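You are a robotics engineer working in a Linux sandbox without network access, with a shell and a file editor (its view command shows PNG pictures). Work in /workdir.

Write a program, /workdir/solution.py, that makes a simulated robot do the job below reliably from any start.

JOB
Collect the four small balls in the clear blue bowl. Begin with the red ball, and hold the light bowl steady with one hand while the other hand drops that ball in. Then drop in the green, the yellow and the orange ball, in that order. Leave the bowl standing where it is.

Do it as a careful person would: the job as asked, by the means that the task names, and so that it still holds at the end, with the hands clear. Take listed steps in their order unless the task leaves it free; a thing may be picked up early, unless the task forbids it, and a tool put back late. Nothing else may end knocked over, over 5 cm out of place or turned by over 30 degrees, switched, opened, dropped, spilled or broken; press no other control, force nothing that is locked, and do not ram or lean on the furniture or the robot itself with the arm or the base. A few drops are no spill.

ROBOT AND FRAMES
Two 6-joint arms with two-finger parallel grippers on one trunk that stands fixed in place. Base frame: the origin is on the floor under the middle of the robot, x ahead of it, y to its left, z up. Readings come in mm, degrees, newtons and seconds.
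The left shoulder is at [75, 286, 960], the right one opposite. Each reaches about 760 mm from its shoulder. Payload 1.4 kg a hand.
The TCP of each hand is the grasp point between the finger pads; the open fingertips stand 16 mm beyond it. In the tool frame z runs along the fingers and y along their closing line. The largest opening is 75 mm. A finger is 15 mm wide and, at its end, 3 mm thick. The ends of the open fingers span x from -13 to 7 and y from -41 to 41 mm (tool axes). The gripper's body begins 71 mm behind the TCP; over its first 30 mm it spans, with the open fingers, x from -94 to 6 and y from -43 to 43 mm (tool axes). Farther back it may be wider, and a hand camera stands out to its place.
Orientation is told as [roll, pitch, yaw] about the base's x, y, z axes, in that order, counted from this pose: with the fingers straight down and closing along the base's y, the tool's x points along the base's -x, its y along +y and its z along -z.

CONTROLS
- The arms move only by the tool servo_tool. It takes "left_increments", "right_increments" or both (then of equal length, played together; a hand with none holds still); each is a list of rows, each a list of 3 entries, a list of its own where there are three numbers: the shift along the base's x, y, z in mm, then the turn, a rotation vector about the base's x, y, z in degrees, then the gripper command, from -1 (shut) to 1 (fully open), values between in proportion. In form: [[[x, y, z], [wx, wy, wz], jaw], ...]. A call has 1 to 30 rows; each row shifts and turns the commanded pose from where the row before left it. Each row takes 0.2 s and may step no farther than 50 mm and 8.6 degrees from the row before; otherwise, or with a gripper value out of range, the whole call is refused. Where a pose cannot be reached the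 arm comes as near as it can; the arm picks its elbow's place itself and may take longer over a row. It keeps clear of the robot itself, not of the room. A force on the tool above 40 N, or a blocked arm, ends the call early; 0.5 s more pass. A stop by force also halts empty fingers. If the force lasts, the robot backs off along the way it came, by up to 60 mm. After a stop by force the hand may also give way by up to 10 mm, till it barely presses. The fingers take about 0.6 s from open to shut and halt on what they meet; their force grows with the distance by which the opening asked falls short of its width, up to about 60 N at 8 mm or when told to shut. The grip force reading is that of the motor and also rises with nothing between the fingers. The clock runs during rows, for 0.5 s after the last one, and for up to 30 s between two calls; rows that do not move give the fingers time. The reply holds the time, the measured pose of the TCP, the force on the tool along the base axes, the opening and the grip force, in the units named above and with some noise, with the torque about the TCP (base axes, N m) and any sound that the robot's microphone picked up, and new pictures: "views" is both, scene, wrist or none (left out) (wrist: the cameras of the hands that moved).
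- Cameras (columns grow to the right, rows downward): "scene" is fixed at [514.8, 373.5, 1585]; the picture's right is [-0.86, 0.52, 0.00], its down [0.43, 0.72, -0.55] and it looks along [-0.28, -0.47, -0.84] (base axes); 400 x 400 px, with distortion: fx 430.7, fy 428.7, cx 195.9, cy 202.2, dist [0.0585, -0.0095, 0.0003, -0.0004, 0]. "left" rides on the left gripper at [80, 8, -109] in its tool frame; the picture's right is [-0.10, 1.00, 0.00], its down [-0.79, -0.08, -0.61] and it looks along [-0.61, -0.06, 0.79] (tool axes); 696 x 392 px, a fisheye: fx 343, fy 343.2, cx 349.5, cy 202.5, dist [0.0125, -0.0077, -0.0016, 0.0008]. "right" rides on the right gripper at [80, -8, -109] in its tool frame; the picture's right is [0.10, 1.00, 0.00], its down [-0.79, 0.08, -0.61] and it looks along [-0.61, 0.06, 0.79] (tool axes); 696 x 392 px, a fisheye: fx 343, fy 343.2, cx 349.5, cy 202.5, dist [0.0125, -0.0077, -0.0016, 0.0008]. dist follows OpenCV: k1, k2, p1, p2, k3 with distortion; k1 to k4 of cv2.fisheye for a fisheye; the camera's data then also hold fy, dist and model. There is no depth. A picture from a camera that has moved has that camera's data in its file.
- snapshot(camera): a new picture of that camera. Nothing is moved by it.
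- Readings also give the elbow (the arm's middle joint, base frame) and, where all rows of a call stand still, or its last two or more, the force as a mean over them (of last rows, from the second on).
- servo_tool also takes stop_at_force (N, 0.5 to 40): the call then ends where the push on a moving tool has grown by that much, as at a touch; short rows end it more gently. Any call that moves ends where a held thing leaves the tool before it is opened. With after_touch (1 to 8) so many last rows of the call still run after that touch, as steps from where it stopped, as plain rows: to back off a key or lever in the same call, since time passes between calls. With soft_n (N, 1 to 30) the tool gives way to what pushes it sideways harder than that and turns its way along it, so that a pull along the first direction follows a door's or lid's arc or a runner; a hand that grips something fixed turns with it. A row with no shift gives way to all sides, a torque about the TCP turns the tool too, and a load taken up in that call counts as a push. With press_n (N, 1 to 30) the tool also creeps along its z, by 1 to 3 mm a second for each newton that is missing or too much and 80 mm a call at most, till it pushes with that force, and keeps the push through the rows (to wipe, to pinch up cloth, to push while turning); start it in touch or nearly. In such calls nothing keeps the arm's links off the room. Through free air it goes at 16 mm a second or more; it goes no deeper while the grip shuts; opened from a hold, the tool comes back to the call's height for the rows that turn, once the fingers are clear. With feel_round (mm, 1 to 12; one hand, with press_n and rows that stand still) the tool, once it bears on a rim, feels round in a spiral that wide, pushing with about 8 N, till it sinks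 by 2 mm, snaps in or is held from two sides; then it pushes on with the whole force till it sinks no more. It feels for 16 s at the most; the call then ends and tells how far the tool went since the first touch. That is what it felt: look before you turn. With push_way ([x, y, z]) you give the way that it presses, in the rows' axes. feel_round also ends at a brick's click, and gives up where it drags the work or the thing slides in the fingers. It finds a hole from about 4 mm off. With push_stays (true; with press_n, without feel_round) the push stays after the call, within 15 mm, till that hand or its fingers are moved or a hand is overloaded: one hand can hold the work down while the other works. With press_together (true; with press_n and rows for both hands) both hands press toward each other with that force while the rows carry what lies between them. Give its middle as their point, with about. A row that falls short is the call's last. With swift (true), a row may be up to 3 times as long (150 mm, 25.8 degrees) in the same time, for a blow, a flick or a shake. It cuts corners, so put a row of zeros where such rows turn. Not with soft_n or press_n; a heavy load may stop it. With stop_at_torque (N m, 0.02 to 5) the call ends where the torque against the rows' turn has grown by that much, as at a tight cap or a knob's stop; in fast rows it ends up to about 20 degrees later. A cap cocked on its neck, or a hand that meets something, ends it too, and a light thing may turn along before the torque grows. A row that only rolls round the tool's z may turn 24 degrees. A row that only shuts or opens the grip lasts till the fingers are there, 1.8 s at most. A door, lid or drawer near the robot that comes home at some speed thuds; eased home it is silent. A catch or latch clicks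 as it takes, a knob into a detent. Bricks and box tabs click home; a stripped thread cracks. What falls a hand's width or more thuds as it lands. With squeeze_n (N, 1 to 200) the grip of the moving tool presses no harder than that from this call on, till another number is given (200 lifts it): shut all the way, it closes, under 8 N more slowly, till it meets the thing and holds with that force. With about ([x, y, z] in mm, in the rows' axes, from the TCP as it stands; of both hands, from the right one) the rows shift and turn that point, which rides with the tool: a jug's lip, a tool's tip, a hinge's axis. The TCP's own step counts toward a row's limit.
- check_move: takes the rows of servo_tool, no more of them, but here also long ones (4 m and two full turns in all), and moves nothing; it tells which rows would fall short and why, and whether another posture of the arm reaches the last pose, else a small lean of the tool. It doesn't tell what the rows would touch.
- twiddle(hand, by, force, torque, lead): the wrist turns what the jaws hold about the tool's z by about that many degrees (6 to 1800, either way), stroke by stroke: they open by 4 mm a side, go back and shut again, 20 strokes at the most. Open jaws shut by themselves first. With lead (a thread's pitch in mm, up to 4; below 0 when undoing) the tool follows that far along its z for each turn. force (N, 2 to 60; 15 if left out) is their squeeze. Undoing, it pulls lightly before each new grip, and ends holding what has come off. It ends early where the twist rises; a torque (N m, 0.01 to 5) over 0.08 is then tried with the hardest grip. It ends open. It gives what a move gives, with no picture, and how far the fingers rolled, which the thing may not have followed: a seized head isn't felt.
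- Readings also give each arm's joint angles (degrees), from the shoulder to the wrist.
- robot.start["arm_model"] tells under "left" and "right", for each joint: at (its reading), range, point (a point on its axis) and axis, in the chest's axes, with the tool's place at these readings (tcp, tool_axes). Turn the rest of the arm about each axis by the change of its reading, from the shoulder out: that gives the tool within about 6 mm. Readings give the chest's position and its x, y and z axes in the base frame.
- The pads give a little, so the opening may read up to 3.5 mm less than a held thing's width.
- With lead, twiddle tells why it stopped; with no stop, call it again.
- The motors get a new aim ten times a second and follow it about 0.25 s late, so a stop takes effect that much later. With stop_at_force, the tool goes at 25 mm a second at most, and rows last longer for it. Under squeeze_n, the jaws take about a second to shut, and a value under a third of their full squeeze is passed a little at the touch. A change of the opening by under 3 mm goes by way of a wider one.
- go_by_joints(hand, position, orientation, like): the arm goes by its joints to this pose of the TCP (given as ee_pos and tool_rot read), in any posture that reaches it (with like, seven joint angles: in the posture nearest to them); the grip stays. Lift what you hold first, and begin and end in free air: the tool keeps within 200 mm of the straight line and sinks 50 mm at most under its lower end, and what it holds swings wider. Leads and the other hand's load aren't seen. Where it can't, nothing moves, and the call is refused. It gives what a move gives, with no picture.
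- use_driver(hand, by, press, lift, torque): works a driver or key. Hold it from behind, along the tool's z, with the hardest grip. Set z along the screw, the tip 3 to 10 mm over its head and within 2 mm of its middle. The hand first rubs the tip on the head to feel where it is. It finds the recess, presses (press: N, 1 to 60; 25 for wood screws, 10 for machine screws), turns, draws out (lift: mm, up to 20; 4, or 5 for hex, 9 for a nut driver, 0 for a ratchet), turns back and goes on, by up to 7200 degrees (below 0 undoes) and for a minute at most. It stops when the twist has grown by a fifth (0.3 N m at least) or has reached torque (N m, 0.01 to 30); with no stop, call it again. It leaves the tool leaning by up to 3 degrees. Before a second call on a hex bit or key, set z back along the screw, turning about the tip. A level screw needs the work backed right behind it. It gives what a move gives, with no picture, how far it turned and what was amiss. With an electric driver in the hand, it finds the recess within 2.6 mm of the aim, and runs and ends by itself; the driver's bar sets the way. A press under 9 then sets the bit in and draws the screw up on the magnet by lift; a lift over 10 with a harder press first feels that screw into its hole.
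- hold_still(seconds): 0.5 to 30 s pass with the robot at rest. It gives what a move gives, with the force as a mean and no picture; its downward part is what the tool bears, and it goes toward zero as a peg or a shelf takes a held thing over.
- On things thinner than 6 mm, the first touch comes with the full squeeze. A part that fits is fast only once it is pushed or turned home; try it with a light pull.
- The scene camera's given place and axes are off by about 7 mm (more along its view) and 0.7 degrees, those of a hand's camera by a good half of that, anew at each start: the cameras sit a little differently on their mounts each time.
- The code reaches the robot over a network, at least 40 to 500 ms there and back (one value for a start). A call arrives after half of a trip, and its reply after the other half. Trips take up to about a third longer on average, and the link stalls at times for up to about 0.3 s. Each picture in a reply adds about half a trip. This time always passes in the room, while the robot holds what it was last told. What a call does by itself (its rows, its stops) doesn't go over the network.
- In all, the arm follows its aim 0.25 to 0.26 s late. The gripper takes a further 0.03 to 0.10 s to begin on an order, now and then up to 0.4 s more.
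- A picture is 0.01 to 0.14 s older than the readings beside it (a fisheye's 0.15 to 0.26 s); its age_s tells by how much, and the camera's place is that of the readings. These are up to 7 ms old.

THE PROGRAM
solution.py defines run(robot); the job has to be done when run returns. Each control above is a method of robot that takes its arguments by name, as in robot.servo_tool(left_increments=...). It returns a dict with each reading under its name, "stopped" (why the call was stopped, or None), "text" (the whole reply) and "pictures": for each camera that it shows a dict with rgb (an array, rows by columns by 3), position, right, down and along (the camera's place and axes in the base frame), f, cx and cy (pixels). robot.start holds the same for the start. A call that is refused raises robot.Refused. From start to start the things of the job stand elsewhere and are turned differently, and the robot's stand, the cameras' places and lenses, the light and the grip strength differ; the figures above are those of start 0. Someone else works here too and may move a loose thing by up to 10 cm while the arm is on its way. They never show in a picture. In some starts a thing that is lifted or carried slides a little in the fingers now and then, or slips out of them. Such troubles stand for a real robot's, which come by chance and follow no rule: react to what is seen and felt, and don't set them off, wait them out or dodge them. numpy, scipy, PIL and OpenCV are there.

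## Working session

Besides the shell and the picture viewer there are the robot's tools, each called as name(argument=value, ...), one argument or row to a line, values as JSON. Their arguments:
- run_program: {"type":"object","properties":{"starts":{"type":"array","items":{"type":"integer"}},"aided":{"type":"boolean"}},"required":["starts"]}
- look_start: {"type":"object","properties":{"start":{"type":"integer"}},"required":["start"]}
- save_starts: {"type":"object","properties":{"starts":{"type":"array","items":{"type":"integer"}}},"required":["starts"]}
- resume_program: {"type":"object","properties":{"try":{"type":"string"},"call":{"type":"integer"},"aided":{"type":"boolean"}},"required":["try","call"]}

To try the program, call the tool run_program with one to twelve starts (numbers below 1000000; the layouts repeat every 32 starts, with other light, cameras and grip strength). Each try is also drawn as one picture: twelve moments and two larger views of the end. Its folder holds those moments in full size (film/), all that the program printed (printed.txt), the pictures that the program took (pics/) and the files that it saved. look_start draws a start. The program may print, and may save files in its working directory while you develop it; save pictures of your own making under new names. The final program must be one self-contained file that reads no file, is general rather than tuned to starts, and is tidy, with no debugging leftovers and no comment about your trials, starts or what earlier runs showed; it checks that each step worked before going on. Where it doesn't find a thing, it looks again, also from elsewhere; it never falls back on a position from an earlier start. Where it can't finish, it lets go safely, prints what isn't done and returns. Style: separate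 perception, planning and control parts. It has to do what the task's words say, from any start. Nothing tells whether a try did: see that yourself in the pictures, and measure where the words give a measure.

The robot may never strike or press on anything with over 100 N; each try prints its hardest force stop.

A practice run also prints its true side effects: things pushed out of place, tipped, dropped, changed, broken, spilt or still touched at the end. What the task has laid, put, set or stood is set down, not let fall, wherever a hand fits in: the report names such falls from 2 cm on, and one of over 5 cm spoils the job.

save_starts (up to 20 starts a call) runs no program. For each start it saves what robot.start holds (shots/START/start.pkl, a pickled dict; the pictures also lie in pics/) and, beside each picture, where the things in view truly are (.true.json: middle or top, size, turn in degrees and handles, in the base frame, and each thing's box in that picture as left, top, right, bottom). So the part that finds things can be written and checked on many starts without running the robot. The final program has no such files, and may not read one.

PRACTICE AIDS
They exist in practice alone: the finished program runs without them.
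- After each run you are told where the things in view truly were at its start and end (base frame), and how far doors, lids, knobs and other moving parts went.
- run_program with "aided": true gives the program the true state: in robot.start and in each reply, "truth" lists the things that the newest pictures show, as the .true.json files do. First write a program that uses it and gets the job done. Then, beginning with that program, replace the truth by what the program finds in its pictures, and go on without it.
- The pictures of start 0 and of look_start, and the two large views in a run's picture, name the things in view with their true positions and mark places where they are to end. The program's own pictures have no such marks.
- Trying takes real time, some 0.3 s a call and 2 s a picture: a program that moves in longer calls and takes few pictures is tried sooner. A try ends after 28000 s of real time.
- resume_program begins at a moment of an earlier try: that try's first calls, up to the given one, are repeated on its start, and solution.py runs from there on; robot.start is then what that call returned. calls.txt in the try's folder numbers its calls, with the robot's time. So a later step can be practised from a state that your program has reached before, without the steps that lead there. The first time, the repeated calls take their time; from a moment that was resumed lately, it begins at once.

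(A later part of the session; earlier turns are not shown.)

```bash
cd /workdir && ls && cat build.sh && wc -l parts/* && cat parts/00_head.py parts/30_ctrl.py
```

```text
__pycache__
build.sh
cam.py
ev1.py
ev10.py
ev11.py
ev12.py
ev13.py
ev14.py
ev15.py
ev16.py
ev2.py
ev3.py
ev4.py
ev5.py
ev6.py
ev6_b.txt
ev6_c.txt
ev6_lean.txt
ev6s.py
ev7.py
ev8.py
ev9.py
parts
parts_v1
parts_v2
parts_v3
pics
replay.py
runs
shots
solution.py
start0
stat1.py
tools.py
view
#!/bin/bash
cd /workdir
if [ "$1" = final ]; then cat parts/[0-3]*.py | grep -v '^ *trace(' > solution.py; else cat parts/[0-3]*.py parts/90_dev.py ${1:+parts/9*_$1.py} > solution.py; fi
python3 -m py_compile solution.py
   61 parts/00_head.py
  244 parts/10_perc.py
   38 parts/11_tips.py
  108 parts/12_world.py
  379 parts/20_plan.py
  480 parts/30_ctrl.py
   25 parts/90_dev.py
   35 parts/91_slip.py
   17 parts/92_move.py
 1387 total
"""Collect four balls in the clear blue bowl: red (with the bowl held), green, yellow, orange.

Lengths are in mm and, unless said otherwise, in the robot's base frame.
"""
from contextlib import contextmanager, suppress
from dataclasses import dataclass, field, replace

import cv2
import numpy as np
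from scipy.ndimage import map_coordinates
from scipy.optimize import least_squares
from scipy.spatial.distance import cdist
from scipy.spatial.transform import Rotation

ORDER = ("red", "green", "yellow", "orange")
HANDS = ("left", "right")
UP = np.array([0.0, 0.0, 1.0])

BALL_RADIUS = 13.0
RIM_RADIUS = 65.8
RIM_HEIGHT = 76.0
BOWL_FLOOR = 4.0
BOWL_WALL = np.array([[32.0, 0.0], [44.0, 16.0], [53.5, 36.0], [61.0, 56.0], [66.0, 76.0]])  # radius, height


def unit(v):
    v = np.asarray(v, float)
    return v / np.linalg.norm(v, axis=-1, keepdims=True)


def turn(vector):
    """Rotation matrix of a rotation vector in degrees."""
    return Rotation.from_rotvec(np.asarray(vector, float), degrees=True).as_matrix()


def turn_vector(matrix):
    return Rotation.from_matrix(matrix).as_rotvec(degrees=True)


def angle_between(rotations, rotation):
    """Degrees from one or many rotation matrices to another."""
    cosine = (np.sum(rotations * rotation, axis=(-2, -1)) - 1) / 2
    return np.degrees(np.arccos(np.clip(cosine, -1, 1)))


def level_distance(a, b):
    return np.linalg.norm((a - b)[..., :2], axis=-1)


def across(axis):
    """Two unit vectors at right angles to an axis and to each other."""
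    first = unit(np.cross(axis, np.eye(3)[np.argmin(np.abs(axis))]))
    return first, np.cross(axis, first)


def circle(centre, normal, radius, count):
    first, second = across(normal)
    angle = np.linspace(0, 2 * np.pi, count, endpoint=False)[:, None]
    return centre + radius * (np.cos(angle) * first + np.sin(angle) * second)




# ======================================================================================
# Control
# ======================================================================================

TRAVEL_SPEED, CARRY_SPEED, NEAR_SPEED = 40.0, 20.0, 15.0    # mm a row
BALL_SQUEEZE, RIM_SQUEEZE = 25.0, 15.0                      # N
BALL_TOLERANCE = np.array([4.5, 5.0, 2.8])                  # before the fingers shut, in tool axes
RIM_TOLERANCE = np.array([6.0, 3.0, 4.0])
SAG = 12.0                                                  # by which a hand falls short when it turns to rise
REST = [[0.0, 0.0, 0.0], [0.0, 0.0, 0.0]]
MAX_ROWS = 30
ATTEMPTS = 9


class Trouble(Exception):
    """A step did not work out; it can be tried afresh."""


class GiveUp(Exception):
    """The job cannot be finished."""


def other(hand):
    return HANDS[1 - HANDS.index(hand)]


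def title(name):
    return "the bowl" if name == "bowl" else f"the {name} ball"


class Rig:
    """The robot's calls and its newest readings."""

    def __init__(self, robot):
        self.robot = robot
        self.reading = robot.start
        self.asked_opening = dict.fromkeys(HANDS, FULL_OPENING)
        self._mount_errors = {hand: [] for hand in HANDS}

    def pose(self, hand):
        angles = Rotation.from_euler("xyz", self.reading[f"{hand}_tool_rot"], degrees=True)
        return Pose(np.array(self.reading[f"{hand}_ee_pos"], float), angles.as_matrix() @ FINGERS_DOWN)

    def joints(self, hand):
        return np.array(self.reading[f"{hand}_joint angles"], float)

    def opening(self, hand):
        return self.reading[f"{hand}_opening"]

    def distance(self, hand, pose):
        return np.linalg.norm(self.pose(hand).position - pose.position)

    def holds_ball(self, hand):
        return self.asked_opening[hand] == 0 and 14 < self.opening(hand) < 2 * BALL_RADIUS + 4

    def holds_rim(self, hand):
        return self.asked_opening[hand] == 0 and 1.2 < self.opening(hand) < 11

    def _play(self, hand, steps, views="none", **options):
        rows = [[*step, 2 * self.asked_opening[hand] / FULL_OPENING - 1] for step in steps]
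        for first in range(0, len(rows), MAX_ROWS):
            try:
                self.reading = self.robot.servo_tool(**{f"{hand}_increments": rows[first:first + MAX_ROWS]},
                                                     views=views, **options)
            except self.robot.Refused as refusal:
                raise Trouble(f"a move of the {hand} hand was refused: {refusal}") from refusal
            reason = self.reading["stopped"]
            if reason:
                self.reading = self.robot.hold_still(seconds=1.5)
                raise Trouble(f"the {hand} hand was stopped: {reason}")

    def follow(self, hand, poses, speed, opening=None):
        """Move through the poses, setting the fingers on the way."""
        if opening is not None:
            self.asked_opening[hand] = opening
        self._play(hand, path_steps(self.pose(hand), poses, speed) + [REST])
        short = self.distance(hand, poses[-1])
        twist = angle_between(self.pose(hand).rotation, poses[-1].rotation)
        if short > 30 or twist > 8:
            raise Trouble(f"the {hand} hand fell {short:.0f} mm and {twist:.0f} degrees short")

    def fingers(self, hand, opening, **options):
        self.asked_opening[hand] = opening
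        self._play(hand, [REST] * 3, **options)

    def take_pictures(self, hand, views):
        """Pictures are older than their readings, so they only count once the hand is at rest."""
        for _ in range(5):
            before = self.pose(hand)
            self._play(hand, [REST], views)
            trace("rest", round(self.distance(hand, before), 1))
            if self.distance(hand, before) < 3:
                return
        raise Trouble(f"the {hand} hand does not come to rest")

    def views(self):
        """The newest pictures: the scene's view or None, and {hand: (view, TCP)}."""
        pictures = self.reading["pictures"]
        hand_views = {}
        for hand in (hand for hand in HANDS if hand in pictures):
            pose, errors = self.pose(hand), self._mount_errors[hand]
            if len(errors) < 5 and self.opening(hand) > FULL_OPENING - 1.5:
                error = mount_error(View(pictures[hand]), hand, pose.position, pose.rotation)
                if error is not None:
                    errors.append(error)
            shift = pose.rotation @ np.median(errors, axis=0) if errors else np.zeros(3)
            hand_views[hand] = View(pictures[hand], shift), pose.position
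        return View(pictures["scene"]) if "scene" in pictures else None, hand_views


class Job:
    def __init__(self, robot):
        self.rig = Rig(robot)
        self.world = World()
        start = robot.start
        self.arms = {hand: Arm(start["arm_model"][hand], start["chest position"], start["chest axes"])
                     for hand in HANDS}
        self.collected = set()
        self.seen_inside = set()                    # what the last look into the bowl showed
        self.holder = None                          # the hand that is on the bowl's rim
        self.held_at = None                         # the rim's middle as that hand saw it
        self.last_hand = HANDS[0]                   # the hand that last went for a ball
        self.way_out = dict.fromkeys(HANDS)         # for a hand that is down: the pose to back out to
        self.taken_from = dict.fromkeys(HANDS)      # the plan by which a hand's ball was picked up
        self.parked = dict.fromkeys(HANDS, False)
        self.failed = {hand: [] for hand in HANDS}  # tool rotations that led to trouble

    # ---- looking ----

    def look(self, hand, views="both"):
        """Take in new pictures; returns what the hand's own camera shows."""
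        self.rig.take_pictures(hand, views)
        return self.world.update(*self.rig.views())

    def watch(self, hand, name):
        """Look for a thing from where the hand is, until it lies still; it is forgotten if it does not show."""
        last = None
        for _ in range(10):
            self.world.forget(name)
            self.look(hand)
            seen = self.world.known.get(name)
            if seen is None or (last is not None and level_distance(seen.place, last.place) < 2 + 0.1 * seen.spread):
                return
            last = seen

    def locate(self, name):
        """Find a thing whose place is not known: with the arms out of the way, then from over the table."""
        if name in self.world.known:
            return
        for hand in sorted(HANDS, key=lambda hand: hand == self.holder):
            self.park(hand)
            self.watch(hand, name)
            if name in self.world.known:
                return
        for hand in sorted(HANDS, key=lambda hand: hand != self.last_hand):
            for pose in search_poses(self.arms[hand], self.table()):
                with suppress(Trouble):
                    self.park(other(hand))
                    self.travel(hand, pose)
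                    self.watch(hand, name)
                if name in self.world.known:
                    return
        raise GiveUp(f"{title(name)} is nowhere to be seen")

    def look_into_bowl(self):
        """Look down into the bowl with a hand's camera."""
        for hand in sorted(set(HANDS) - {self.holder}, key=lambda hand: self.reach(hand, self.world.bowl)):
            if other(hand) != self.holder:
                self.park(other(hand))
            plan = self.drop_plan(hand, None, np.zeros(3))
            if plan is not None:
                self.failed[hand].append(plan.pose.rotation)
                self.travel(hand, plan.hover)
                self.seen_inside = balls_in_bowl(self.look(hand))
                return
        raise Trouble("no hand can get over the bowl")

    # ---- moving ----

    def table(self):
        """The table's height; until it has been seen, the highest that fits under the robot's beam."""
        return BEAM[0, 2] if self.world.table is None else self.world.table

    def reach(self, hand, place):
        return level_distance(place, self.arms[hand].foot)

    def bowl_shift(self):
        return (self.world.bowl - self.held_at) * [1, 1, 0]

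    def obstacles(self, hand, but=None):
        centres, radii = self.arms[other(hand)].spheres(self.rig.joints(other(hand))[None],
                                                        self.rig.opening(other(hand)))
        if other(hand) == self.holder:      # the arms' readings disagree; the holder is where the bowl is seen
            centres += self.bowl_shift()
        balls = [self.world.ball(colour) for colour in ORDER
                 if colour != but and colour in self.world.known and colour not in self.collected]
        bowl = self.world.bowl if "bowl" in self.world.known else np.array([5000.0, 0.0, self.table()])
        return Obstacles(bowl, balls, (centres, radii))

    def move(self, hand, poses, speed, opening=None):
        """Follow the poses; a hand that is halted on the way gets a way out to the side."""
        try:
            self.rig.follow(hand, poses, speed, opening)
        except Trouble:
            self.way_out[hand] = plan_escape(self.arms[hand], self.obstacles(hand), self.rig.pose(hand),
                                             self.rig.opening(hand))
            raise

    def travel(self, hand, goal):
        """Go to a pose in free air; an empty hand opens, one that holds a ball goes slowly."""
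        self.back_out(hand)
        carrying = self.rig.holds_ball(hand)
        path = plan_path(self.arms[hand], self.obstacles(hand), self.rig.pose(hand), goal,
                         self.rig.opening(hand) if carrying else FULL_OPENING)
        if path is None:
            raise Trouble(f"the {hand} hand has no free way")
        self.parked[hand] = False
        self.move(hand, path, *((CARRY_SPEED, None) if carrying else (TRAVEL_SPEED, FULL_OPENING)))

    def back_out(self, hand):
        """Raise a hand that is down at a ball or the bowl; of all it grips it takes only a ball along."""
        if self.way_out[hand] is None:
            return
        if self.rig.asked_opening[hand] == 0 and not self.rig.holds_ball(hand):
            self.rig.fingers(hand, HOLD_OPENING)
        if hand == self.holder:
            self.holder = None
        self.move(hand, [self.way_out[hand].shifted(SAG * UP)], CARRY_SPEED)
        self.way_out[hand] = None

    def park(self, hand):
        if hand == self.holder:
            self.park(other(hand))
        if not self.parked[hand]:
            self.travel(hand, lookout(self.arms[hand], self.table()))
            self.parked[hand] = True

    def aim(self, hand, name, plan, leeway, views="wrist"):
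        """The plan, set on its target as a new picture of the hand's camera shows that."""
        seen = self.look(hand, views).get(name)
        if seen is None:
            if name != "bowl" or self.holder is None:
                self.world.forget(name)
            raise Trouble(f"{title(name)} does not show under the hand")
        trace("jump", name, leeway, seen.place - plan.target, round(self.rig.joints(hand)[3]))
        if max(level_distance(seen.place, plan.target), abs(seen.place[2] - plan.target[2])) > leeway:
            raise Trouble(f"{title(name)} is not where it was")
        rotation = plan.pose.rotation
        if name == "bowl":
            rotation = turn(np.degrees(np.cross(plan.upright, seen.found.normal))) @ rotation
            plan = replace(plan, upright=seen.found.normal)
        return replace(plan, pose=Pose(seen.place - rotation @ plan.point, rotation))

    def descend(self, hand, name, plan, shares):
        """Go to the plan and down its approach in stages, aiming anew before each; returns it as last aimed."""
        self.travel(hand, plan.hover)
        aimed = plan
        for stage, share in enumerate(shares):
            aimed = self.aim(hand, name, aimed, *((20, "wrist") if stage else (40, "both")))
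            trace(hand, name, share, (aimed.pose.position - self.rig.pose(hand).position) @ aimed.pose.rotation)
            if not still_good(self.arms[hand], self.obstacles(hand, but=name), plan, aimed):
                raise Trouble(f"{title(name)} is harder to get at than it seemed")
            if self.rig.asked_opening[hand] > plan.opening:
                self.rig.fingers(hand, plan.opening)
            self.way_out[hand] = aimed.hover
            self.rig.follow(hand, [aimed.pose.shifted(share * plan.approach)], NEAR_SPEED)
        return aimed

    def settle(self, hand, name, plan, tolerance):
        """Correct the hand's place till it is within the tolerance; a short run-up frees joints that stick."""
        for slack in (1.0, 1.1, 1.25, 1.4, 1.5):
            plan = self.aim(hand, name, plan, 12)
            pose = self.rig.pose(hand)
            miss = plan.pose.position - pose.position
            trace(hand, name, "settle", miss @ pose.rotation)
            if np.all(np.abs(miss @ pose.rotation) < slack * tolerance):
                self.way_out[hand] = plan.hover
                return plan
            goal = pose.shifted(0.7 * miss)
            self.rig.follow(hand, [goal.shifted(28 * unit(plan.approach)), goal], NEAR_SPEED)
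        raise Trouble(f"the {hand} hand does not settle at {title(name)}")

    @contextmanager
    def trying(self, hand, plan):
        """Should what follows fail, later plans lean towards other ways of holding the hand."""
        try:
            yield
        except Trouble:
            self.failed[hand].append(plan.pose.rotation)
            raise

    # ---- choosing ----

    def release_point(self):
        holder_at = self.rig.pose(self.holder).position + self.bowl_shift() if self.holder else None
        return release_point(self.world.bowl, holder_at)

    def fetch_plan(self, hand, colour):
        """How a hand would fetch the ball from where it is, the other one holding the bowl or at rest."""
        obstacles = self.obstacles(hand, but=colour)
        if self.holder is None:
            idle = self.arms[other(hand)]
            obstacles.other_arm = idle.spheres_at(lookout(idle, self.table()), FULL_OPENING)
        return plan_fetch(self.arms[hand], obstacles, self.rig.pose(hand), self.world.ball(colour),
                          self.release_point(), self.failed[hand])

    def hold_plan(self, hand, colour):
        return plan_steadying(self.arms[hand], self.arms[other(hand)], self.obstacles(hand, but=colour),
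                              self.world.ball(colour), self.failed[hand], self.failed[other(hand)])

    def drop_plan(self, hand, colour, grip):
        obstacles = self.obstacles(hand, but=colour)
        plans = plan_drops(self.arms[hand], obstacles, grip, self.release_point(), self.failed[hand])
        return first_with_way(self.arms[hand], obstacles, self.rig.pose(hand), plans, self.rig.opening(hand))

    @staticmethod
    def best_hand(plan_for, colour, hands=HANDS):
        plans = {hand: plan for hand in hands if (plan := plan_for(hand, colour))}
        trace({hand: round(plan.cost) for hand, plan in plans.items()})
        return min(plans.items(), key=lambda item: item[1].cost, default=(None, None))

    # ---- the steps ----

    def hold_bowl(self, colour):
        """Pinch the rim with the hand that leaves the other one free for this ball."""
        hand, plan = self.best_hand(self.hold_plan, colour)
        if plan is None:
            raise Trouble(f"neither hand can hold the bowl while the other fetches {title(colour)}")
        with self.trying(hand, plan):
            self.park(other(hand))
            plan = self.settle(hand, "bowl", self.descend(hand, "bowl", plan, (0.75, 0.37, 0)), RIM_TOLERANCE)
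            self.rig.fingers(hand, 0, squeeze_n=RIM_SQUEEZE)
            self.held_at = self.aim(hand, "bowl", plan, 12).target
            if not self.rig.holds_rim(hand):
                raise Trouble("the rim is not between the fingers")
        self.holder = hand

    def pick(self, hand, colour, plan):
        with self.trying(hand, plan):
            plan = self.settle(hand, colour, self.descend(hand, colour, plan, (0.45, 0.13, 0)), BALL_TOLERANCE)
            self.taken_from[hand] = plan
            self.rig.fingers(hand, 0, squeeze_n=BALL_SQUEEZE)
            if not self.rig.holds_ball(hand):
                raise Trouble(f"the fingers missed {title(colour)}")
        self.world.forget(colour)

    def check_grip(self, hand, colour):
        if not self.rig.holds_ball(hand):
            raise Trouble(f"{title(colour)} slipped out")

    def lower_into_bowl(self, hand, colour):
        plan = self.drop_plan(hand, colour, self.taken_from[hand].point)
        if plan is None:
            raise Trouble(f"the {hand} hand cannot get into the bowl")
        with self.trying(hand, plan):
            plan = self.descend(hand, "bowl", plan, (0.55, 0))
            seen = self.look(hand, "wrist").get("bowl")
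            trace(hand, "drop", (plan.pose.position - self.rig.pose(hand).position), seen and seen.place - plan.target)
            if seen and seen.found.outline > 0.55 and level_distance(seen.place, plan.target) > 20:
                raise Trouble("the bowl is not where it was")
            if self.rig.distance(hand, plan.pose) > 8:
                self.rig.follow(hand, [plan.pose], NEAR_SPEED)
            if self.rig.distance(hand, plan.pose) > 14:
                raise Trouble(f"the {hand} hand does not get down into the bowl")

    def drop(self, hand, colour):
        for tries_left in (2, 1, 0):
            try:
                self.back_out(hand)
                self.check_grip(hand, colour)
                self.locate("bowl")
                self.lower_into_bowl(hand, colour)
                break
            except Trouble as trouble:
                if not tries_left or not self.rig.holds_ball(hand):
                    raise
                print(f"Aiming again: {trouble}.")
        self.check_grip(hand, colour)
        if colour == ORDER[0] and not (self.holder and self.rig.holds_rim(self.holder)):
            raise Trouble("the bowl is no longer held")
        self.rig.fingers(hand, DROP_OPENING)
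        self.back_out(hand)
        self.world.forget(colour)
        self.seen_inside = balls_in_bowl(self.look(hand))

    def set_down(self, hand):
        """Put a ball that is still in the hand back where it lay."""
        if not self.rig.holds_ball(hand):
            return
        plan = self.taken_from[hand]
        self.travel(hand, plan.hover)
        self.way_out[hand] = plan.hover
        self.rig.follow(hand, [plan.pose.shifted(0.2 * plan.approach)], NEAR_SPEED)
        self.rig.follow(hand, [plan.pose], NEAR_SPEED)
        self.rig.fingers(hand, PICK_OPENING)

    def free_hands(self):
        """Leave each hand empty and raised; a hold of the bowl stays unless it is lost or was in a ball's way."""
        ball_not_let_in = any(self.rig.holds_ball(hand) for hand in HANDS)
        for hand in HANDS:
            if hand != self.holder:
                self.set_down(hand)
                self.back_out(hand)
        if self.holder and (ball_not_let_in or not self.rig.holds_rim(self.holder)):
            self.failed[self.holder].append(self.rig.pose(self.holder).rotation)
            self.park(self.holder)

    def bring_in(self, colour, afresh):
        """One attempt at getting a ball into the bowl."""
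        self.free_hands()
        if afresh:
            self.watch(self.last_hand, colour)
        self.locate("bowl")
        self.locate(colour)
        if level_distance(self.world.ball(colour), self.world.bowl) < 50:
            self.look_into_bowl()
            if colour in self.seen_inside:
                return
        if self.holder and colour != ORDER[0]:
            self.park(self.holder)
        if self.holder is None and colour == ORDER[0]:
            self.hold_bowl(colour)
        hand, plan = self.best_hand(self.fetch_plan, colour, [hand for hand in HANDS if hand != self.holder])
        if plan is None:
            for hand in HANDS:
                self.park(hand)
            raise Trouble(f"no hand can get at {title(colour)}")
        self.last_hand = hand
        if self.holder is None:
            self.park(other(hand))
        self.pick(hand, colour, plan)
        self.drop(hand, colour)
        if colour not in self.seen_inside:
            raise Trouble(f"{title(colour)} does not show in the bowl")

    def collect(self, colour, afresh=False):
        self.failed = {hand: [] for hand in HANDS}
        self.collected.discard(colour)
        for attempt in range(ATTEMPTS):
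            try:
                self.bring_in(colour, afresh or attempt > 0)
            except Trouble as trouble:
                print(f"Trying again: {trouble}.")
            else:
                self.collected.add(colour)
                return
        raise GiveUp(f"{title(colour)} could not be brought in")

    def work(self):
        self.world.update(*self.rig.views())
        for hand in HANDS:
            with suppress(Trouble):
                self.park(hand)
                self.look(hand, "wrist")
        for colour in ORDER:
            self.collect(colour)
        for colour in [colour for colour in ORDER if colour not in self.seen_inside]:
            self.collect(colour, afresh=True)

    def withdraw(self):
        """Let go of everything and bring both arms to rest, as far as that can be done safely."""
        for step in 3 * (self.set_down, self.back_out, self.park):
            for hand in sorted(HANDS, key=lambda hand: hand == self.holder):
                try:
                    step(hand)
                except Trouble as trouble:
                    print(f"While withdrawing: {trouble}.")


def run(robot):
    job = Job(robot)
    try:
        job.work()
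    except GiveUp as reason:
        print(f"Stopping: {reason}.")
    job.withdraw()
    missing = [colour for colour in ORDER if colour not in job.collected]
    print(f"Not in the bowl: {', '.join(missing)}." if missing else "All four balls are in the bowl.")
```

```bash
cd /workdir && cat parts/20_plan.py parts/90_dev.py parts/91_slip.py parts/92_move.py
```

```text
# ======================================================================================
# Planning
# ======================================================================================

FINGERS_DOWN = np.diag([-1.0, 1.0, -1.0])
BEAM = np.array([[-65.0, -432.0, 795.0], [163.0, 432.0, 855.0]])    # the robot's cross beam
POSTS = np.array([[60.0, 300.0, 1060.0], [60.0, -300.0, 1060.0]])   # tops of the arms' pedestals
POST_RADIUS = 55.0
LINK_RADIUS = 43.0
ELBOW = 3                   # its index among the joints
FULL_OPENING = 75.0
PICK_OPENING = 52.0
DROP_OPENING = 36.0
HOLD_OPENING = 30.0
TIP_CLEARANCE = 3.0         # between fingertips and table when gripping a ball
WALL_SLOPE = 16.0           # degrees, of the bowl's wall just under the rim
PINCH_RADIUS = RIM_RADIUS - 2.0             # of the middle of the wall under the rim's bead
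RIM_IN_TOOL = np.array([-6.0, 0.0, -5.0])   # where the rim crosses the pads of the holding hand
TRAVEL_HEIGHT = RIM_HEIGHT + 45.0           # of the TCP over the table

# Gaps to the robot's body, the other arm, the balls, the table and the bowl.
AMPLE_GAPS = np.array([35.0, 36.0, 22.0, 18.0, 20.0])
PASSING_GAPS = np.array([24.0, 21.0, 12.0, 12.0, 20.0])     # needed on the way
LEAST_GAPS = np.array([13.0, 10.0, 1.0, 1.0, 1.0])          # needed at a target
SEEING_ERRORS = np.array([3.0, 12.0, 4.0, 10.0, 4.0])       # by which a new look may shrink them


@dataclass
class Pose:
    position: np.ndarray
    rotation: np.ndarray

    def shifted(self, shift):
        return Pose(self.position + shift, self.rotation)


@dataclass
class Plan:
    pose: Pose
    point: np.ndarray       # the point of the tool that goes to the target, in tool axes
    approach: np.ndarray    # from the pose to where the hand hovers before it
    opening: float          # of the fingers along the approach
    bowl_side: str          # the hand keeps "outside" of the bowl, goes "inside" or is "astride" its rim
    cost: float
    upright: np.ndarray = field(default_factory=UP.copy)    # the bowl's axis that the pose was set for

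    @property
    def target(self):
        return self.pose.position + self.pose.rotation @ self.point

    @property
    def hover(self):
        return self.pose.shifted(self.approach)


def hand_spheres(opening):
    """Spheres (x, y, z, radius in tool axes) that fill the fingers, the gripper and its camera."""
    spheres = []
    for z in (14, 6, -4, -15, -27, -40, -56):
        radius = min(1.5 + 0.15 * (16 - z), 11.0)
        back = max(-19 + 0.72 * z, -60)
        for x in np.linspace(back + radius, 9 - radius, 2 if z > 0 else 4):
            spheres += [(x, side * (opening / 2 + radius), z, radius) for side in (-1, 1)]
    spheres += [(x, y, -86, 19) for x in (-78, -44, -10) for y in (-28, 0, 28)]
    spheres += [(-44, 0, -120, 33), (-44, 0, -160, 35), (80, 0, -109, 22), (50, 0, -115, 12), (20, 0, -120, 12)]
    return np.array(spheres, float)


class Arm:
    """Kinematics and bulk of one arm; all methods take a batch of postures or poses."""

    def __init__(self, model, chest_position, chest_axes):
        chest = np.array(chest_axes, float).T
        self.reference = np.array(model["at"], float)
        self.limits = np.array(model["range"], float)
        self.points = np.array(model["point"]) @ chest.T + chest_position
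        self.axes = np.array(model["axis"]) @ chest.T
        self.tcp = chest @ model["tcp"] + chest_position
        self.tool = chest @ np.array(model["tool_axes"]).T
        self.moving = self.limits[:, 1] > self.limits[:, 0]
        self.foot = self.points[0]

    def forward(self, joints):
        """TCP, tool rotation, and each joint's point and axis."""
        rotation = np.tile(np.eye(3), (len(joints), 1, 1))
        shift = np.zeros((len(joints), 3))
        points, axes = [], []
        for point, axis, angle in zip(self.points, self.axes, (joints - self.reference).T):
            points.append(rotation @ point + shift)
            axes.append(rotation @ axis)
            rotation = rotation @ turn(angle[:, None] * axis)
            shift = points[-1] - rotation @ point
        return rotation @ self.tcp + shift, rotation @ self.tool, np.stack(points, 1), np.stack(axes, 1)

    def bearing(self, positions):
        offsets = positions - self.foot
        return np.degrees(np.arctan2(offsets[..., 1], offsets[..., 0]))

    def inverse(self, positions, rotations):
        """Joint angles, and how many degrees they keep from their limits (below 0: out of reach)."""
        joints = np.tile([0.0, 35.0, 0.0, 85.0, 55.0, 90.0, 0.0], (len(positions), 1))
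        swing = self.bearing(positions) - self.bearing(self.points[4])
        joints[:, 0] = self.reference[0] + self.axes[0, 2] * swing
        lever = 200.0
        for _ in range(16):
            tcp, rotation, points, axes = self.forward(joints)
            twist = np.radians(turn_vector(rotations @ rotation.transpose(0, 2, 1)))
            error = np.concatenate([(positions - tcp) / lever, twist], axis=1)
            effect = np.concatenate([np.cross(axes, tcp[:, None] - points) / lever, axes], axis=2)
            damped = effect.transpose(0, 2, 1) @ effect + 0.002 * np.eye(6)
            step = np.degrees(effect @ np.linalg.solve(damped, error[..., None]))[..., 0]
            step *= 25 / np.maximum(np.abs(step).max(axis=1, keepdims=True), 25)
            joints = np.clip(joints + step, *self.limits.T)
        room = np.minimum(joints - self.limits[:, 0], self.limits[:, 1] - joints)
        room[:, ELBOW] -= 26    # a nearly straight arm does not follow its commands
        return joints, np.where(np.linalg.norm(error, axis=1) < 0.01, room[:, self.moving].min(axis=1), -1)

    def solve(self, poses):
        return self.inverse(np.array([pose.position for pose in poses]), np.array([pose.rotation for pose in poses]))

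    def spheres(self, joints, opening):
        """Centres and radii of spheres that fill the hand and the arm."""
        tcp, rotation, points, axes = self.forward(joints)
        hand = hand_spheres(opening)
        shoulder, elbow, wrist, knuckle = (points[:, k] for k in (1, 3, 4, 5))
        links = [a + share * (b - a) for a, b in ((shoulder, elbow), (elbow, wrist))
                 for share in (0.35, 0.57, 0.78, 1.0)]
        links += [knuckle, knuckle + 22 * unit(knuckle - (tcp + rotation @ [-44.0, 0.0, -167.0]))]
        centres = np.concatenate([tcp[:, None] + hand[:, :3] @ rotation.transpose(0, 2, 1), np.stack(links, 1)], 1)
        return centres, np.concatenate([hand[:, 3], np.full(len(links), LINK_RADIUS)])

    def spheres_at(self, pose, opening):
        """The same for a single pose, as a batch of one."""
        return self.spheres(self.solve([pose])[0], opening)


def wall_distance(points, bowl):
    """Distance of points from the bowl's wall, and whether they lie in its hollow."""
    flat = np.stack([level_distance(points, bowl), points[..., 2] - bowl[2]], -1)
    distance = np.inf
    for start, end in zip(BOWL_WALL[:-1], BOWL_WALL[1:]):
        along = np.clip((flat - start) @ (end - start) / np.sum((end - start) ** 2), 0, 1)
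        distance = np.minimum(distance, np.linalg.norm(flat - start - along[..., None] * (end - start), axis=-1))
    hollow = (flat[..., 1] < RIM_HEIGHT) & (flat[..., 0] < np.interp(flat[..., 1], *BOWL_WALL.T[::-1]))
    return distance, hollow


def bowl_distance(points, bowl, from_inside=False):
    """Signed distance from the bowl, for a hand that keeps outside of it or reaches into it."""
    distance, hollow = wall_distance(points, bowl)
    wrong_side = ~hollow & (points[..., 2] < bowl[2] + RIM_HEIGHT) & (distance < 25) if from_inside else hollow
    return np.where(wrong_side, -distance, distance)


@dataclass
class Obstacles:
    bowl: np.ndarray        # middle of its foot
    balls: list
    other_arm: tuple        # centres and radii of its spheres, as a batch of one

    def gaps(self, centres, radii, bowl_side="outside"):
        """For a batch of sphere sets, the gaps in the order of LEAST_GAPS."""
        far = np.full(centres.shape[:-1], 1000.0)
        body = np.linalg.norm(np.maximum(np.maximum(BEAM[0] - centres, centres - BEAM[1]), 0), axis=-1)
        for post in POSTS:
            distance = np.hypot(level_distance(centres, post), np.maximum(centres[..., 2] - post[2], 0))
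            near = (radii < LINK_RADIUS) & (centres[..., 2] > BEAM[1, 2])
            body = np.minimum(body, np.where(near, distance - POST_RADIUS, far))
        balls = np.min([far] + [np.linalg.norm(centres - ball, axis=-1) - BALL_RADIUS for ball in self.balls], axis=0)
        arm = (cdist(centres.reshape(-1, 3), self.other_arm[0][0]) - self.other_arm[1]).min(axis=1).reshape(far.shape)
        table = np.where(radii > 10, centres[..., 2] - self.bowl[2], far)
        wall = far if bowl_side == "astride" else bowl_distance(centres, self.bowl, bowl_side == "inside")
        return (np.stack([body, arm, balls, table, wall], axis=1) - radii).min(axis=-1)


def crowding(gaps):
    """The cost of gaps that are less than ample."""
    return 40 * np.sum(np.maximum((AMPLE_GAPS - gaps) / (AMPLE_GAPS - LEAST_GAPS), 0) ** 2, axis=-1)


def strain(joints, room):
    """The cost of postures near a joint's limit or stretched out, where friction reads as a large force."""
    return 0.06 * np.maximum(20 - room, 0) ** 2 + 0.035 * np.maximum(72 - joints[:, ELBOW], 0) ** 2


def tool_rotations(pitches, rolls):
    """Fingers-down rotations all round; a pitch above 0 lowers the camera's side of the hand."""
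    angles = np.array([(yaw, pitch, roll) for yaw in range(0, 360, 15) for pitch in pitches for roll in rolls], float)
    yaw, pitch, roll = (angles[:, [k]] for k in range(3))
    return turn(yaw * UP) @ FINGERS_DOWN @ turn(pitch * [0, -1, 0]) @ turn(roll * [1, 0, 0]), angles[:, 1], angles[:, 2]


def rank_plans(arm, obstacles, target, rotations, points, approaches, costs, opening, bowl_side, failed):
    """The best few candidates that are in reach, clear all along their approach and unlike each other."""
    approaches = np.broadcast_to(approaches, points.shape)
    positions = target - np.einsum("nij,nj->ni", rotations, points)
    low, low_room = arm.inverse(positions, rotations)
    high, high_room = arm.inverse(positions + approaches, rotations)
    costs = costs + np.maximum(strain(low, low_room), strain(high, high_room)) + 0.04 * np.abs(low[:, -1])
    keep = np.nonzero(np.minimum(low_room, high_room) > 3)[0]
    if len(keep) == 0:
        return []
    (low_centres, radii), (high_centres, _) = arm.spheres(low[keep], opening), arm.spheres(high[keep], opening)
    gaps = np.min([obstacles.gaps(low_centres + share * (high_centres - low_centres), radii, bowl_side)
                   for share in (0, 0.15, 0.3, 0.5, 0.75, 1)], axis=0)
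    costs = costs[keep] + crowding(gaps)
    for rotation in failed:
        costs += 25 * (angle_between(rotations[keep], rotation) < 25)
    plans = []
    for index in np.argsort(costs):
        k = keep[index]
        if len(plans) < 10 and np.all(gaps[index] > LEAST_GAPS) and not any(
                angle_between(rotations[k], plan.pose.rotation) < 20 for plan in plans):
            pose = Pose(positions[k], rotations[k])
            plans.append(Plan(pose, points[k], approaches[k], opening, bowl_side, costs[index]))
    return plans


def plan_picks(arm, obstacles, ball, failed):
    """Grips on a ball that lies on the table; failed lists tool rotations that have led to trouble."""
    rotations, pitch, roll = tool_rotations((-35, -22, -10, 0, 10, 20, 30, 40), (-8, 0, 8))
    corners = np.array([(x, side * (PICK_OPENING / 2 + 3), 16) for x in (-6, 7) for side in (-1, 1)])
    points = np.tile([-3.0, 0.0, 0.0], (len(rotations), 1))
    lowest = (rotations[:, 2] @ (corners - points[0]).T).min(axis=1)
    points[:, 2] = (lowest + BALL_RADIUS - TIP_CLEARANCE) / rotations[:, 2, 2]
    outward = unit((ball - obstacles.bowl) * [1, 1, 0])
    overhang = max(105 - level_distance(ball, obstacles.bowl), 0)
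    approach = (TRAVEL_HEIGHT - BALL_RADIUS) * UP + overhang * outward
    sight = ball + np.linspace(0.25, 1, 8)[:, None] * (rotations @ [80.0, 0.0, -115.0])[:, None]
    hidden = np.clip(14 - bowl_distance(sight, obstacles.bowl).min(axis=1), 0, 18)     # by the bowl's wall
    costs = 0.1 * np.abs(pitch - 10) + 0.5 * np.abs(roll) + 2.0 * (points[:, 2] - 6) + 5 * hidden
    return rank_plans(arm, obstacles, ball, rotations, points, approach, costs, PICK_OPENING, "outside", failed)


def release_point(bowl, holder_at=None):
    """Where a ball is let go, from the bowl's foot: just clear of the balls in it, a little off the holder."""
    height = BOWL_FLOOR + 3 * BALL_RADIUS + 3
    return height * UP + (0 if holder_at is None else 8 * unit((bowl - holder_at) * [1, 1, 0]))


def plan_drops(arm, obstacles, grip, release, failed):
    """Poses that bring a ball, held at the tool's point grip, to release (from the bowl's foot)."""
    rotations, pitch, roll = tool_rotations((-5, 8, 20, 32), (-24, -12, 0, 12, 24))
    centring = (8 - 0.3 * pitch[:, None]) * unit(rotations[:, :, 0] * [1, 1, 0])   # the fingers widen to one side
    points = grip + np.einsum("ni,nij->nj", RIM_HEIGHT * UP - release - centring, rotations)
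    approach = np.append(3 * release[:2], TRAVEL_HEIGHT - release[2])               # leans away from a holder
    costs = 0.02 * (pitch - 5) ** 2 + 0.1 * np.abs(roll)
    return rank_plans(arm, obstacles, obstacles.bowl + RIM_HEIGHT * UP, rotations, points, approach, costs,
                      DROP_OPENING, "inside", failed)


def plan_holds(arm, obstacles, failed):
    """Pinches of the rim, with one finger inside the wall and one outside."""
    slope = np.radians(WALL_SLOPE)
    rotations, points, approaches, costs = [], [], [], []
    for outward in circle(np.zeros(3), UP, 1.0, 24):
        down_wall = -np.cos(slope) * UP - np.sin(slope) * outward
        for side in (-1, 1):
            closing = side * (np.cos(slope) * outward - np.sin(slope) * UP)
            for pitch in (-10, 5, 18, 30):
                rotation = np.column_stack([np.cross(closing, down_wall), closing, down_wall])
                rotations.append(rotation @ turn([0, -pitch, 0]))
                points.append(RIM_IN_TOOL - PINCH_RADIUS * outward @ rotations[-1])
                approaches.append(-85 * down_wall)
                costs.append(0.1 * abs(pitch - 10) - 10 * outward[1] * np.sign(arm.foot[1]))
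    return rank_plans(arm, obstacles, obstacles.bowl + RIM_HEIGHT * UP, np.array(rotations), np.array(points),
                      np.array(approaches), np.array(costs), HOLD_OPENING, "astride", failed)


def still_good(arm, obstacles, plan, aimed):
    """Whether a plan keeps its room, and is in reach, now that it has been aimed anew."""
    moved = plan.pose.shifted((aimed.target - plan.target) * [1, 1, 0])
    gaps = obstacles.gaps(*arm.spheres_at(moved, plan.opening), plan.bowl_side)
    _, room = arm.solve([aimed.pose, aimed.hover])
    return np.all(gaps > LEAST_GAPS - SEEING_ERRORS) and np.all(room >= 0)


def lookout(arm, table, bearing=40, reach=280, spin=0, pitch=15):
    """A pose high over the table, by default the arm's place of rest; angles count towards its own side."""
    side = np.sign(arm.foot[1])
    position = arm.foot * [1, 1, 0] + turn(UP * bearing * side) @ [reach, 0, 0]
    position[2] = max(table + 210, BEAM[1, 2] + 90)
    return Pose(position, turn(UP * (bearing + spin) * side) @ FINGERS_DOWN @ turn([0, -pitch, 0]))


def search_poses(arm, table):
    """Poses from which an arm's camera covers its part of the table: close round its foot, then far out."""
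    places = ((40, 300, 90), (85, 300, 90), (-5, 300, 90), (15, 400, 0), (70, 400, 0), (85, 300, -90),
              (40, 300, -90), (-5, 300, -90), (-45, 300, -90), (-40, 400, 0))
    return [lookout(arm, table, bearing, reach, spin, 0) for bearing, reach, spin in places]


def plan_path(arm, obstacles, start, goal, opening):
    """Poses from start to goal that follow an even swing of the joints, raised if need be; or None."""
    ends, room = arm.solve([start, goal])
    if room[1] < 0:
        return None
    needed = np.minimum(PASSING_GAPS, obstacles.gaps(*arm.spheres(ends, opening)).min(axis=0) - 2)
    needed[2:] = PASSING_GAPS[2:]       # from what is on the table the hand can always rise first
    share = np.linspace(0, 1, 25)[:, None]
    positions, rotations, _, _ = arm.forward(ends[0] + share * (ends[1] - ends[0]))
    positions += (1 - share) * (start.position - positions[0]) + share * (goal.position - positions[-1])
    positions[:, 2] = np.linspace(start.position[2], goal.position[2], len(share))
    inward = unit((arm.foot - positions) * [1, 1, 0]) * np.sin(np.pi * share)
    lower = max(min(start.position[2], goal.position[2]), obstacles.bowl[2] + TRAVEL_HEIGHT)
    for tuck in (0, 60, -60):
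        for lift in (0, 15, 35, 70, 110):
            way = positions + tuck * inward
            way[:, 2] = np.maximum(way[:, 2], lower + lift)
            joints, room = arm.inverse(way, rotations)
            if room[2:-1].min() >= 0 and np.all(obstacles.gaps(*arm.spheres(joints, opening)) > needed):
                return [Pose(*pose) for pose in zip(way, rotations)] + [goal]
    return None


def plan_escape(arm, obstacles, pose, opening):
    """For a hand that has been halted: the pose above and aside with the most room and the least strain."""
    table = obstacles.bowl[2]
    shifts = circle(max(table + TRAVEL_HEIGHT - pose.position[2], 10) * UP, UP, 30.0, 12)
    rotations = np.tile(pose.rotation, (len(shifts), 1, 1))
    bowl_side = "inside" if level_distance(pose.position, obstacles.bowl) < 45 else "outside"
    costs = 0.2 * level_distance(pose.position + shifts, lookout(arm, table).position)
    for share in (0.3, 0.6, 1):
        joints, room = arm.inverse(pose.position + share * shifts, rotations)
        costs += crowding(obstacles.gaps(*arm.spheres(joints, opening), bowl_side))
        costs += strain(joints, room) + 1000 * (room < 0)
    return pose.shifted(shifts[costs.argmin()])


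def first_with_way(arm, obstacles, start, plans, opening):
    """The first of the plans whose hovering pose can be got to from the start; or None."""
    return next((plan for plan in plans if plan_path(arm, obstacles, start, plan.hover, opening)), None)


def plan_fetch(arm, obstacles, start, ball, release, failed):
    """The best grip on the ball from which it can also be carried into the bowl, with the cost of both."""
    for pick in plan_picks(arm, obstacles, ball, failed)[:5]:
        if plan_path(arm, obstacles, start, pick.hover, FULL_OPENING):
            drops = plan_drops(arm, obstacles, pick.point, release, failed)
            drop = first_with_way(arm, obstacles, pick.hover, drops[:5], 2 * BALL_RADIUS)
            if drop:
                return replace(pick, cost=pick.cost + drop.cost + 0.1 * level_distance(ball, arm.foot))
    return None


def plan_steadying(holder, picker, obstacles, ball, failed_holds, failed_picks):
    """With both arms at rest: the hold on the rim that leaves the picker the most room, with the whole cost."""
    holder_rest, picker_rest = lookout(holder, obstacles.bowl[2]), lookout(picker, obstacles.bowl[2])
    around = Obstacles(obstacles.bowl, obstacles.balls + [ball], picker.spheres_at(picker_rest, FULL_OPENING))
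    options = []
    for hold in plan_holds(holder, around, failed_holds):
        if len(options) < 4 and plan_path(holder, around, holder_rest, hold.hover, FULL_OPENING):
            beside = replace(obstacles, other_arm=holder.spheres_at(hold.pose, 4.0))
            release = release_point(obstacles.bowl, hold.pose.position)
            fetch = plan_fetch(picker, beside, picker_rest, ball, release, failed_picks)
            if fetch:
                options.append(replace(hold, cost=hold.cost + fetch.cost))
    return min(options, key=lambda plan: plan.cost, default=None)


def path_steps(start, poses, speed):
    """Steps (shift, turn) that follow the poses at an even pace, easing in and out."""
    poses = [start, *poses]
    shifts = np.diff([pose.position for pose in poses], axis=0)
    turns = [turn_vector(b.rotation @ a.rotation.T) for a, b in zip(poses[:-1], poses[1:])]
    lengths = np.maximum(np.linalg.norm(shifts, axis=1) / speed, np.linalg.norm(turns, axis=1) / 7.5) + 1e-6
    marks = np.concatenate([[0], np.cumsum(lengths)])
    paces = np.ones(int(np.ceil(marks[-1])) + 1)
    paces[[0, -1]] = 0.5
    steps, last = [], start
    for mark in np.cumsum(paces) / paces.sum() * marks[-1]:
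        k = min(np.searchsorted(marks, mark) - 1, len(lengths) - 1)
        part = (mark - marks[k]) / lengths[k]
        pose = Pose(poses[k].position + part * shifts[k], turn(part * turns[k]) @ poses[k].rotation)
        steps.append([(pose.position - last.position).tolist(), turn_vector(pose.rotation @ last.rotation.T).tolist()])
        last = pose
    return steps




import pickle as _pickle
_LOG, _TRACE = [], []
np.set_printoptions(suppress=True, precision=1, linewidth=200)
def trace(*a): _TRACE.append(' '.join(str(x) for x in ('   ', len(_LOG) - 1, *a)))
_print = print
def print(*a): _print(len(_LOG) - 1, *a); trace('>>>', *a)
class _Spy:
    def __init__(s, r): s._r = r; s.start = r.start; s.Refused = r.Refused; _LOG.append(('start', {}, r.start))
    def __getattr__(s, n):
        def f(**k):
            r = getattr(s._r, n)(**k); _LOG.append((n, k, r))
            odd = {a: b for a, b in r.items() if b and (a == 'stopped' or ' hand' in a or 'sound' in a or 'hear' in a)}
            if odd: print('!', odd)
            return r
        return f
_run = run
def run(robot):
    try: _run(_Spy(robot))
    finally:
        for n, k, r in _LOG:
            for p in r.get('pictures', {}).values(): p['png'] = cv2.imencode('.png', p.pop('rgb'))[1]
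        _pickle.dump(_LOG, open('log.pkl', 'wb'))
        open('trace.txt', 'w').write('\n'.join(_TRACE) + '\n')


# dev only: let each ball fall once on its way
class _Slipper:
    def __init__(s, r):
        s._r = r; s.start = r.start; s.Refused = r.Refused; s.last = r.start
        s.rng = np.random.default_rng(int(abs(r.start['left_ee_pos'][1]) * 10) + SEED)
        s.count = 0; s.when = s.rng.choice(4, p=P_WHEN); s.armed = True
    def __getattr__(s, n):
        def f(**k):
            key = next((a for a in k if a.endswith('_increments')), None)
            if key:
                hand = key.split('_')[0]; rows = k[key]
                held = rows[0][2] == -1 and 18 < s.last[hand + '_opening'] < 29
                moving = any(np.linalg.norm(r[0]) > 0 for r in rows)
                if held and not moving and rows[0][2] > -1: pass
                if 18 < s.last[hand + '_opening'] < 29 and rows[0][2] > -1 and not moving:
                    s.armed = True; s.count = 0; s.when = s.rng.choice(4, p=P_WHEN)
                if held and moving and s.armed:
                    if s.count == s.when:
                        s.armed = False
                        cut = int(s.rng.integers(0, max(len(rows) - 3, 1)))
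                        new = rows[:cut] + [[r[0], r[1], 0.0] for r in (rows[cut:cut + 3] + [REST + [0]] * 3)[:3]]
                        r = s._r.servo_tool(**{key: new[:30]}, views='none')
                        trace('SLIP', hand, s.count, cut, len(rows), r[hand + '_ee_pos'])
                        r = dict(s._r.servo_tool(**{key: [REST + [-1]] * 2}, views='none'))
                        r['stopped'] = 'injected slip'; s.last = r
                        return r
                    s.count += 1
            s.last = getattr(s._r, n)(**k)
            return s.last
        return f
SEED, P_WHEN = 0, [0.3, 0.5, 0.1, 0.1]
_run2 = _run
def _run(robot): _run2(_Slipper(robot))


# dev only: believe a thing to be up to 10 cm from where it is
_locate = Job.locate
def _locate2(self, name):
    _locate(self, name)
    if not hasattr(self, '_done'):
        self._done = set(); self._rng = np.random.default_rng(int(abs(self.rig.robot.start['left_ee_pos'][1]) * 10))
    carrying = any(self.rig.holds_ball(h) for h in HANDS)
    key = (name, len(self.collected), carrying)
    if key in self._done or (name == 'bowl' and (self.holder or not (carrying or not self.collected))): return
    self._done.add(key)
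    a = self._rng.uniform(0, 2 * np.pi); d = self._rng.choice([30, 60, 100, 100])
    seen = self.world.known[name]
    self.world.known[name] = replace(seen, place=seen.place + d * np.array([np.cos(a), np.sin(a), 0]))
    trace('MOVE', name, d, round(np.degrees(a)))
Job.locate = _locate2
```

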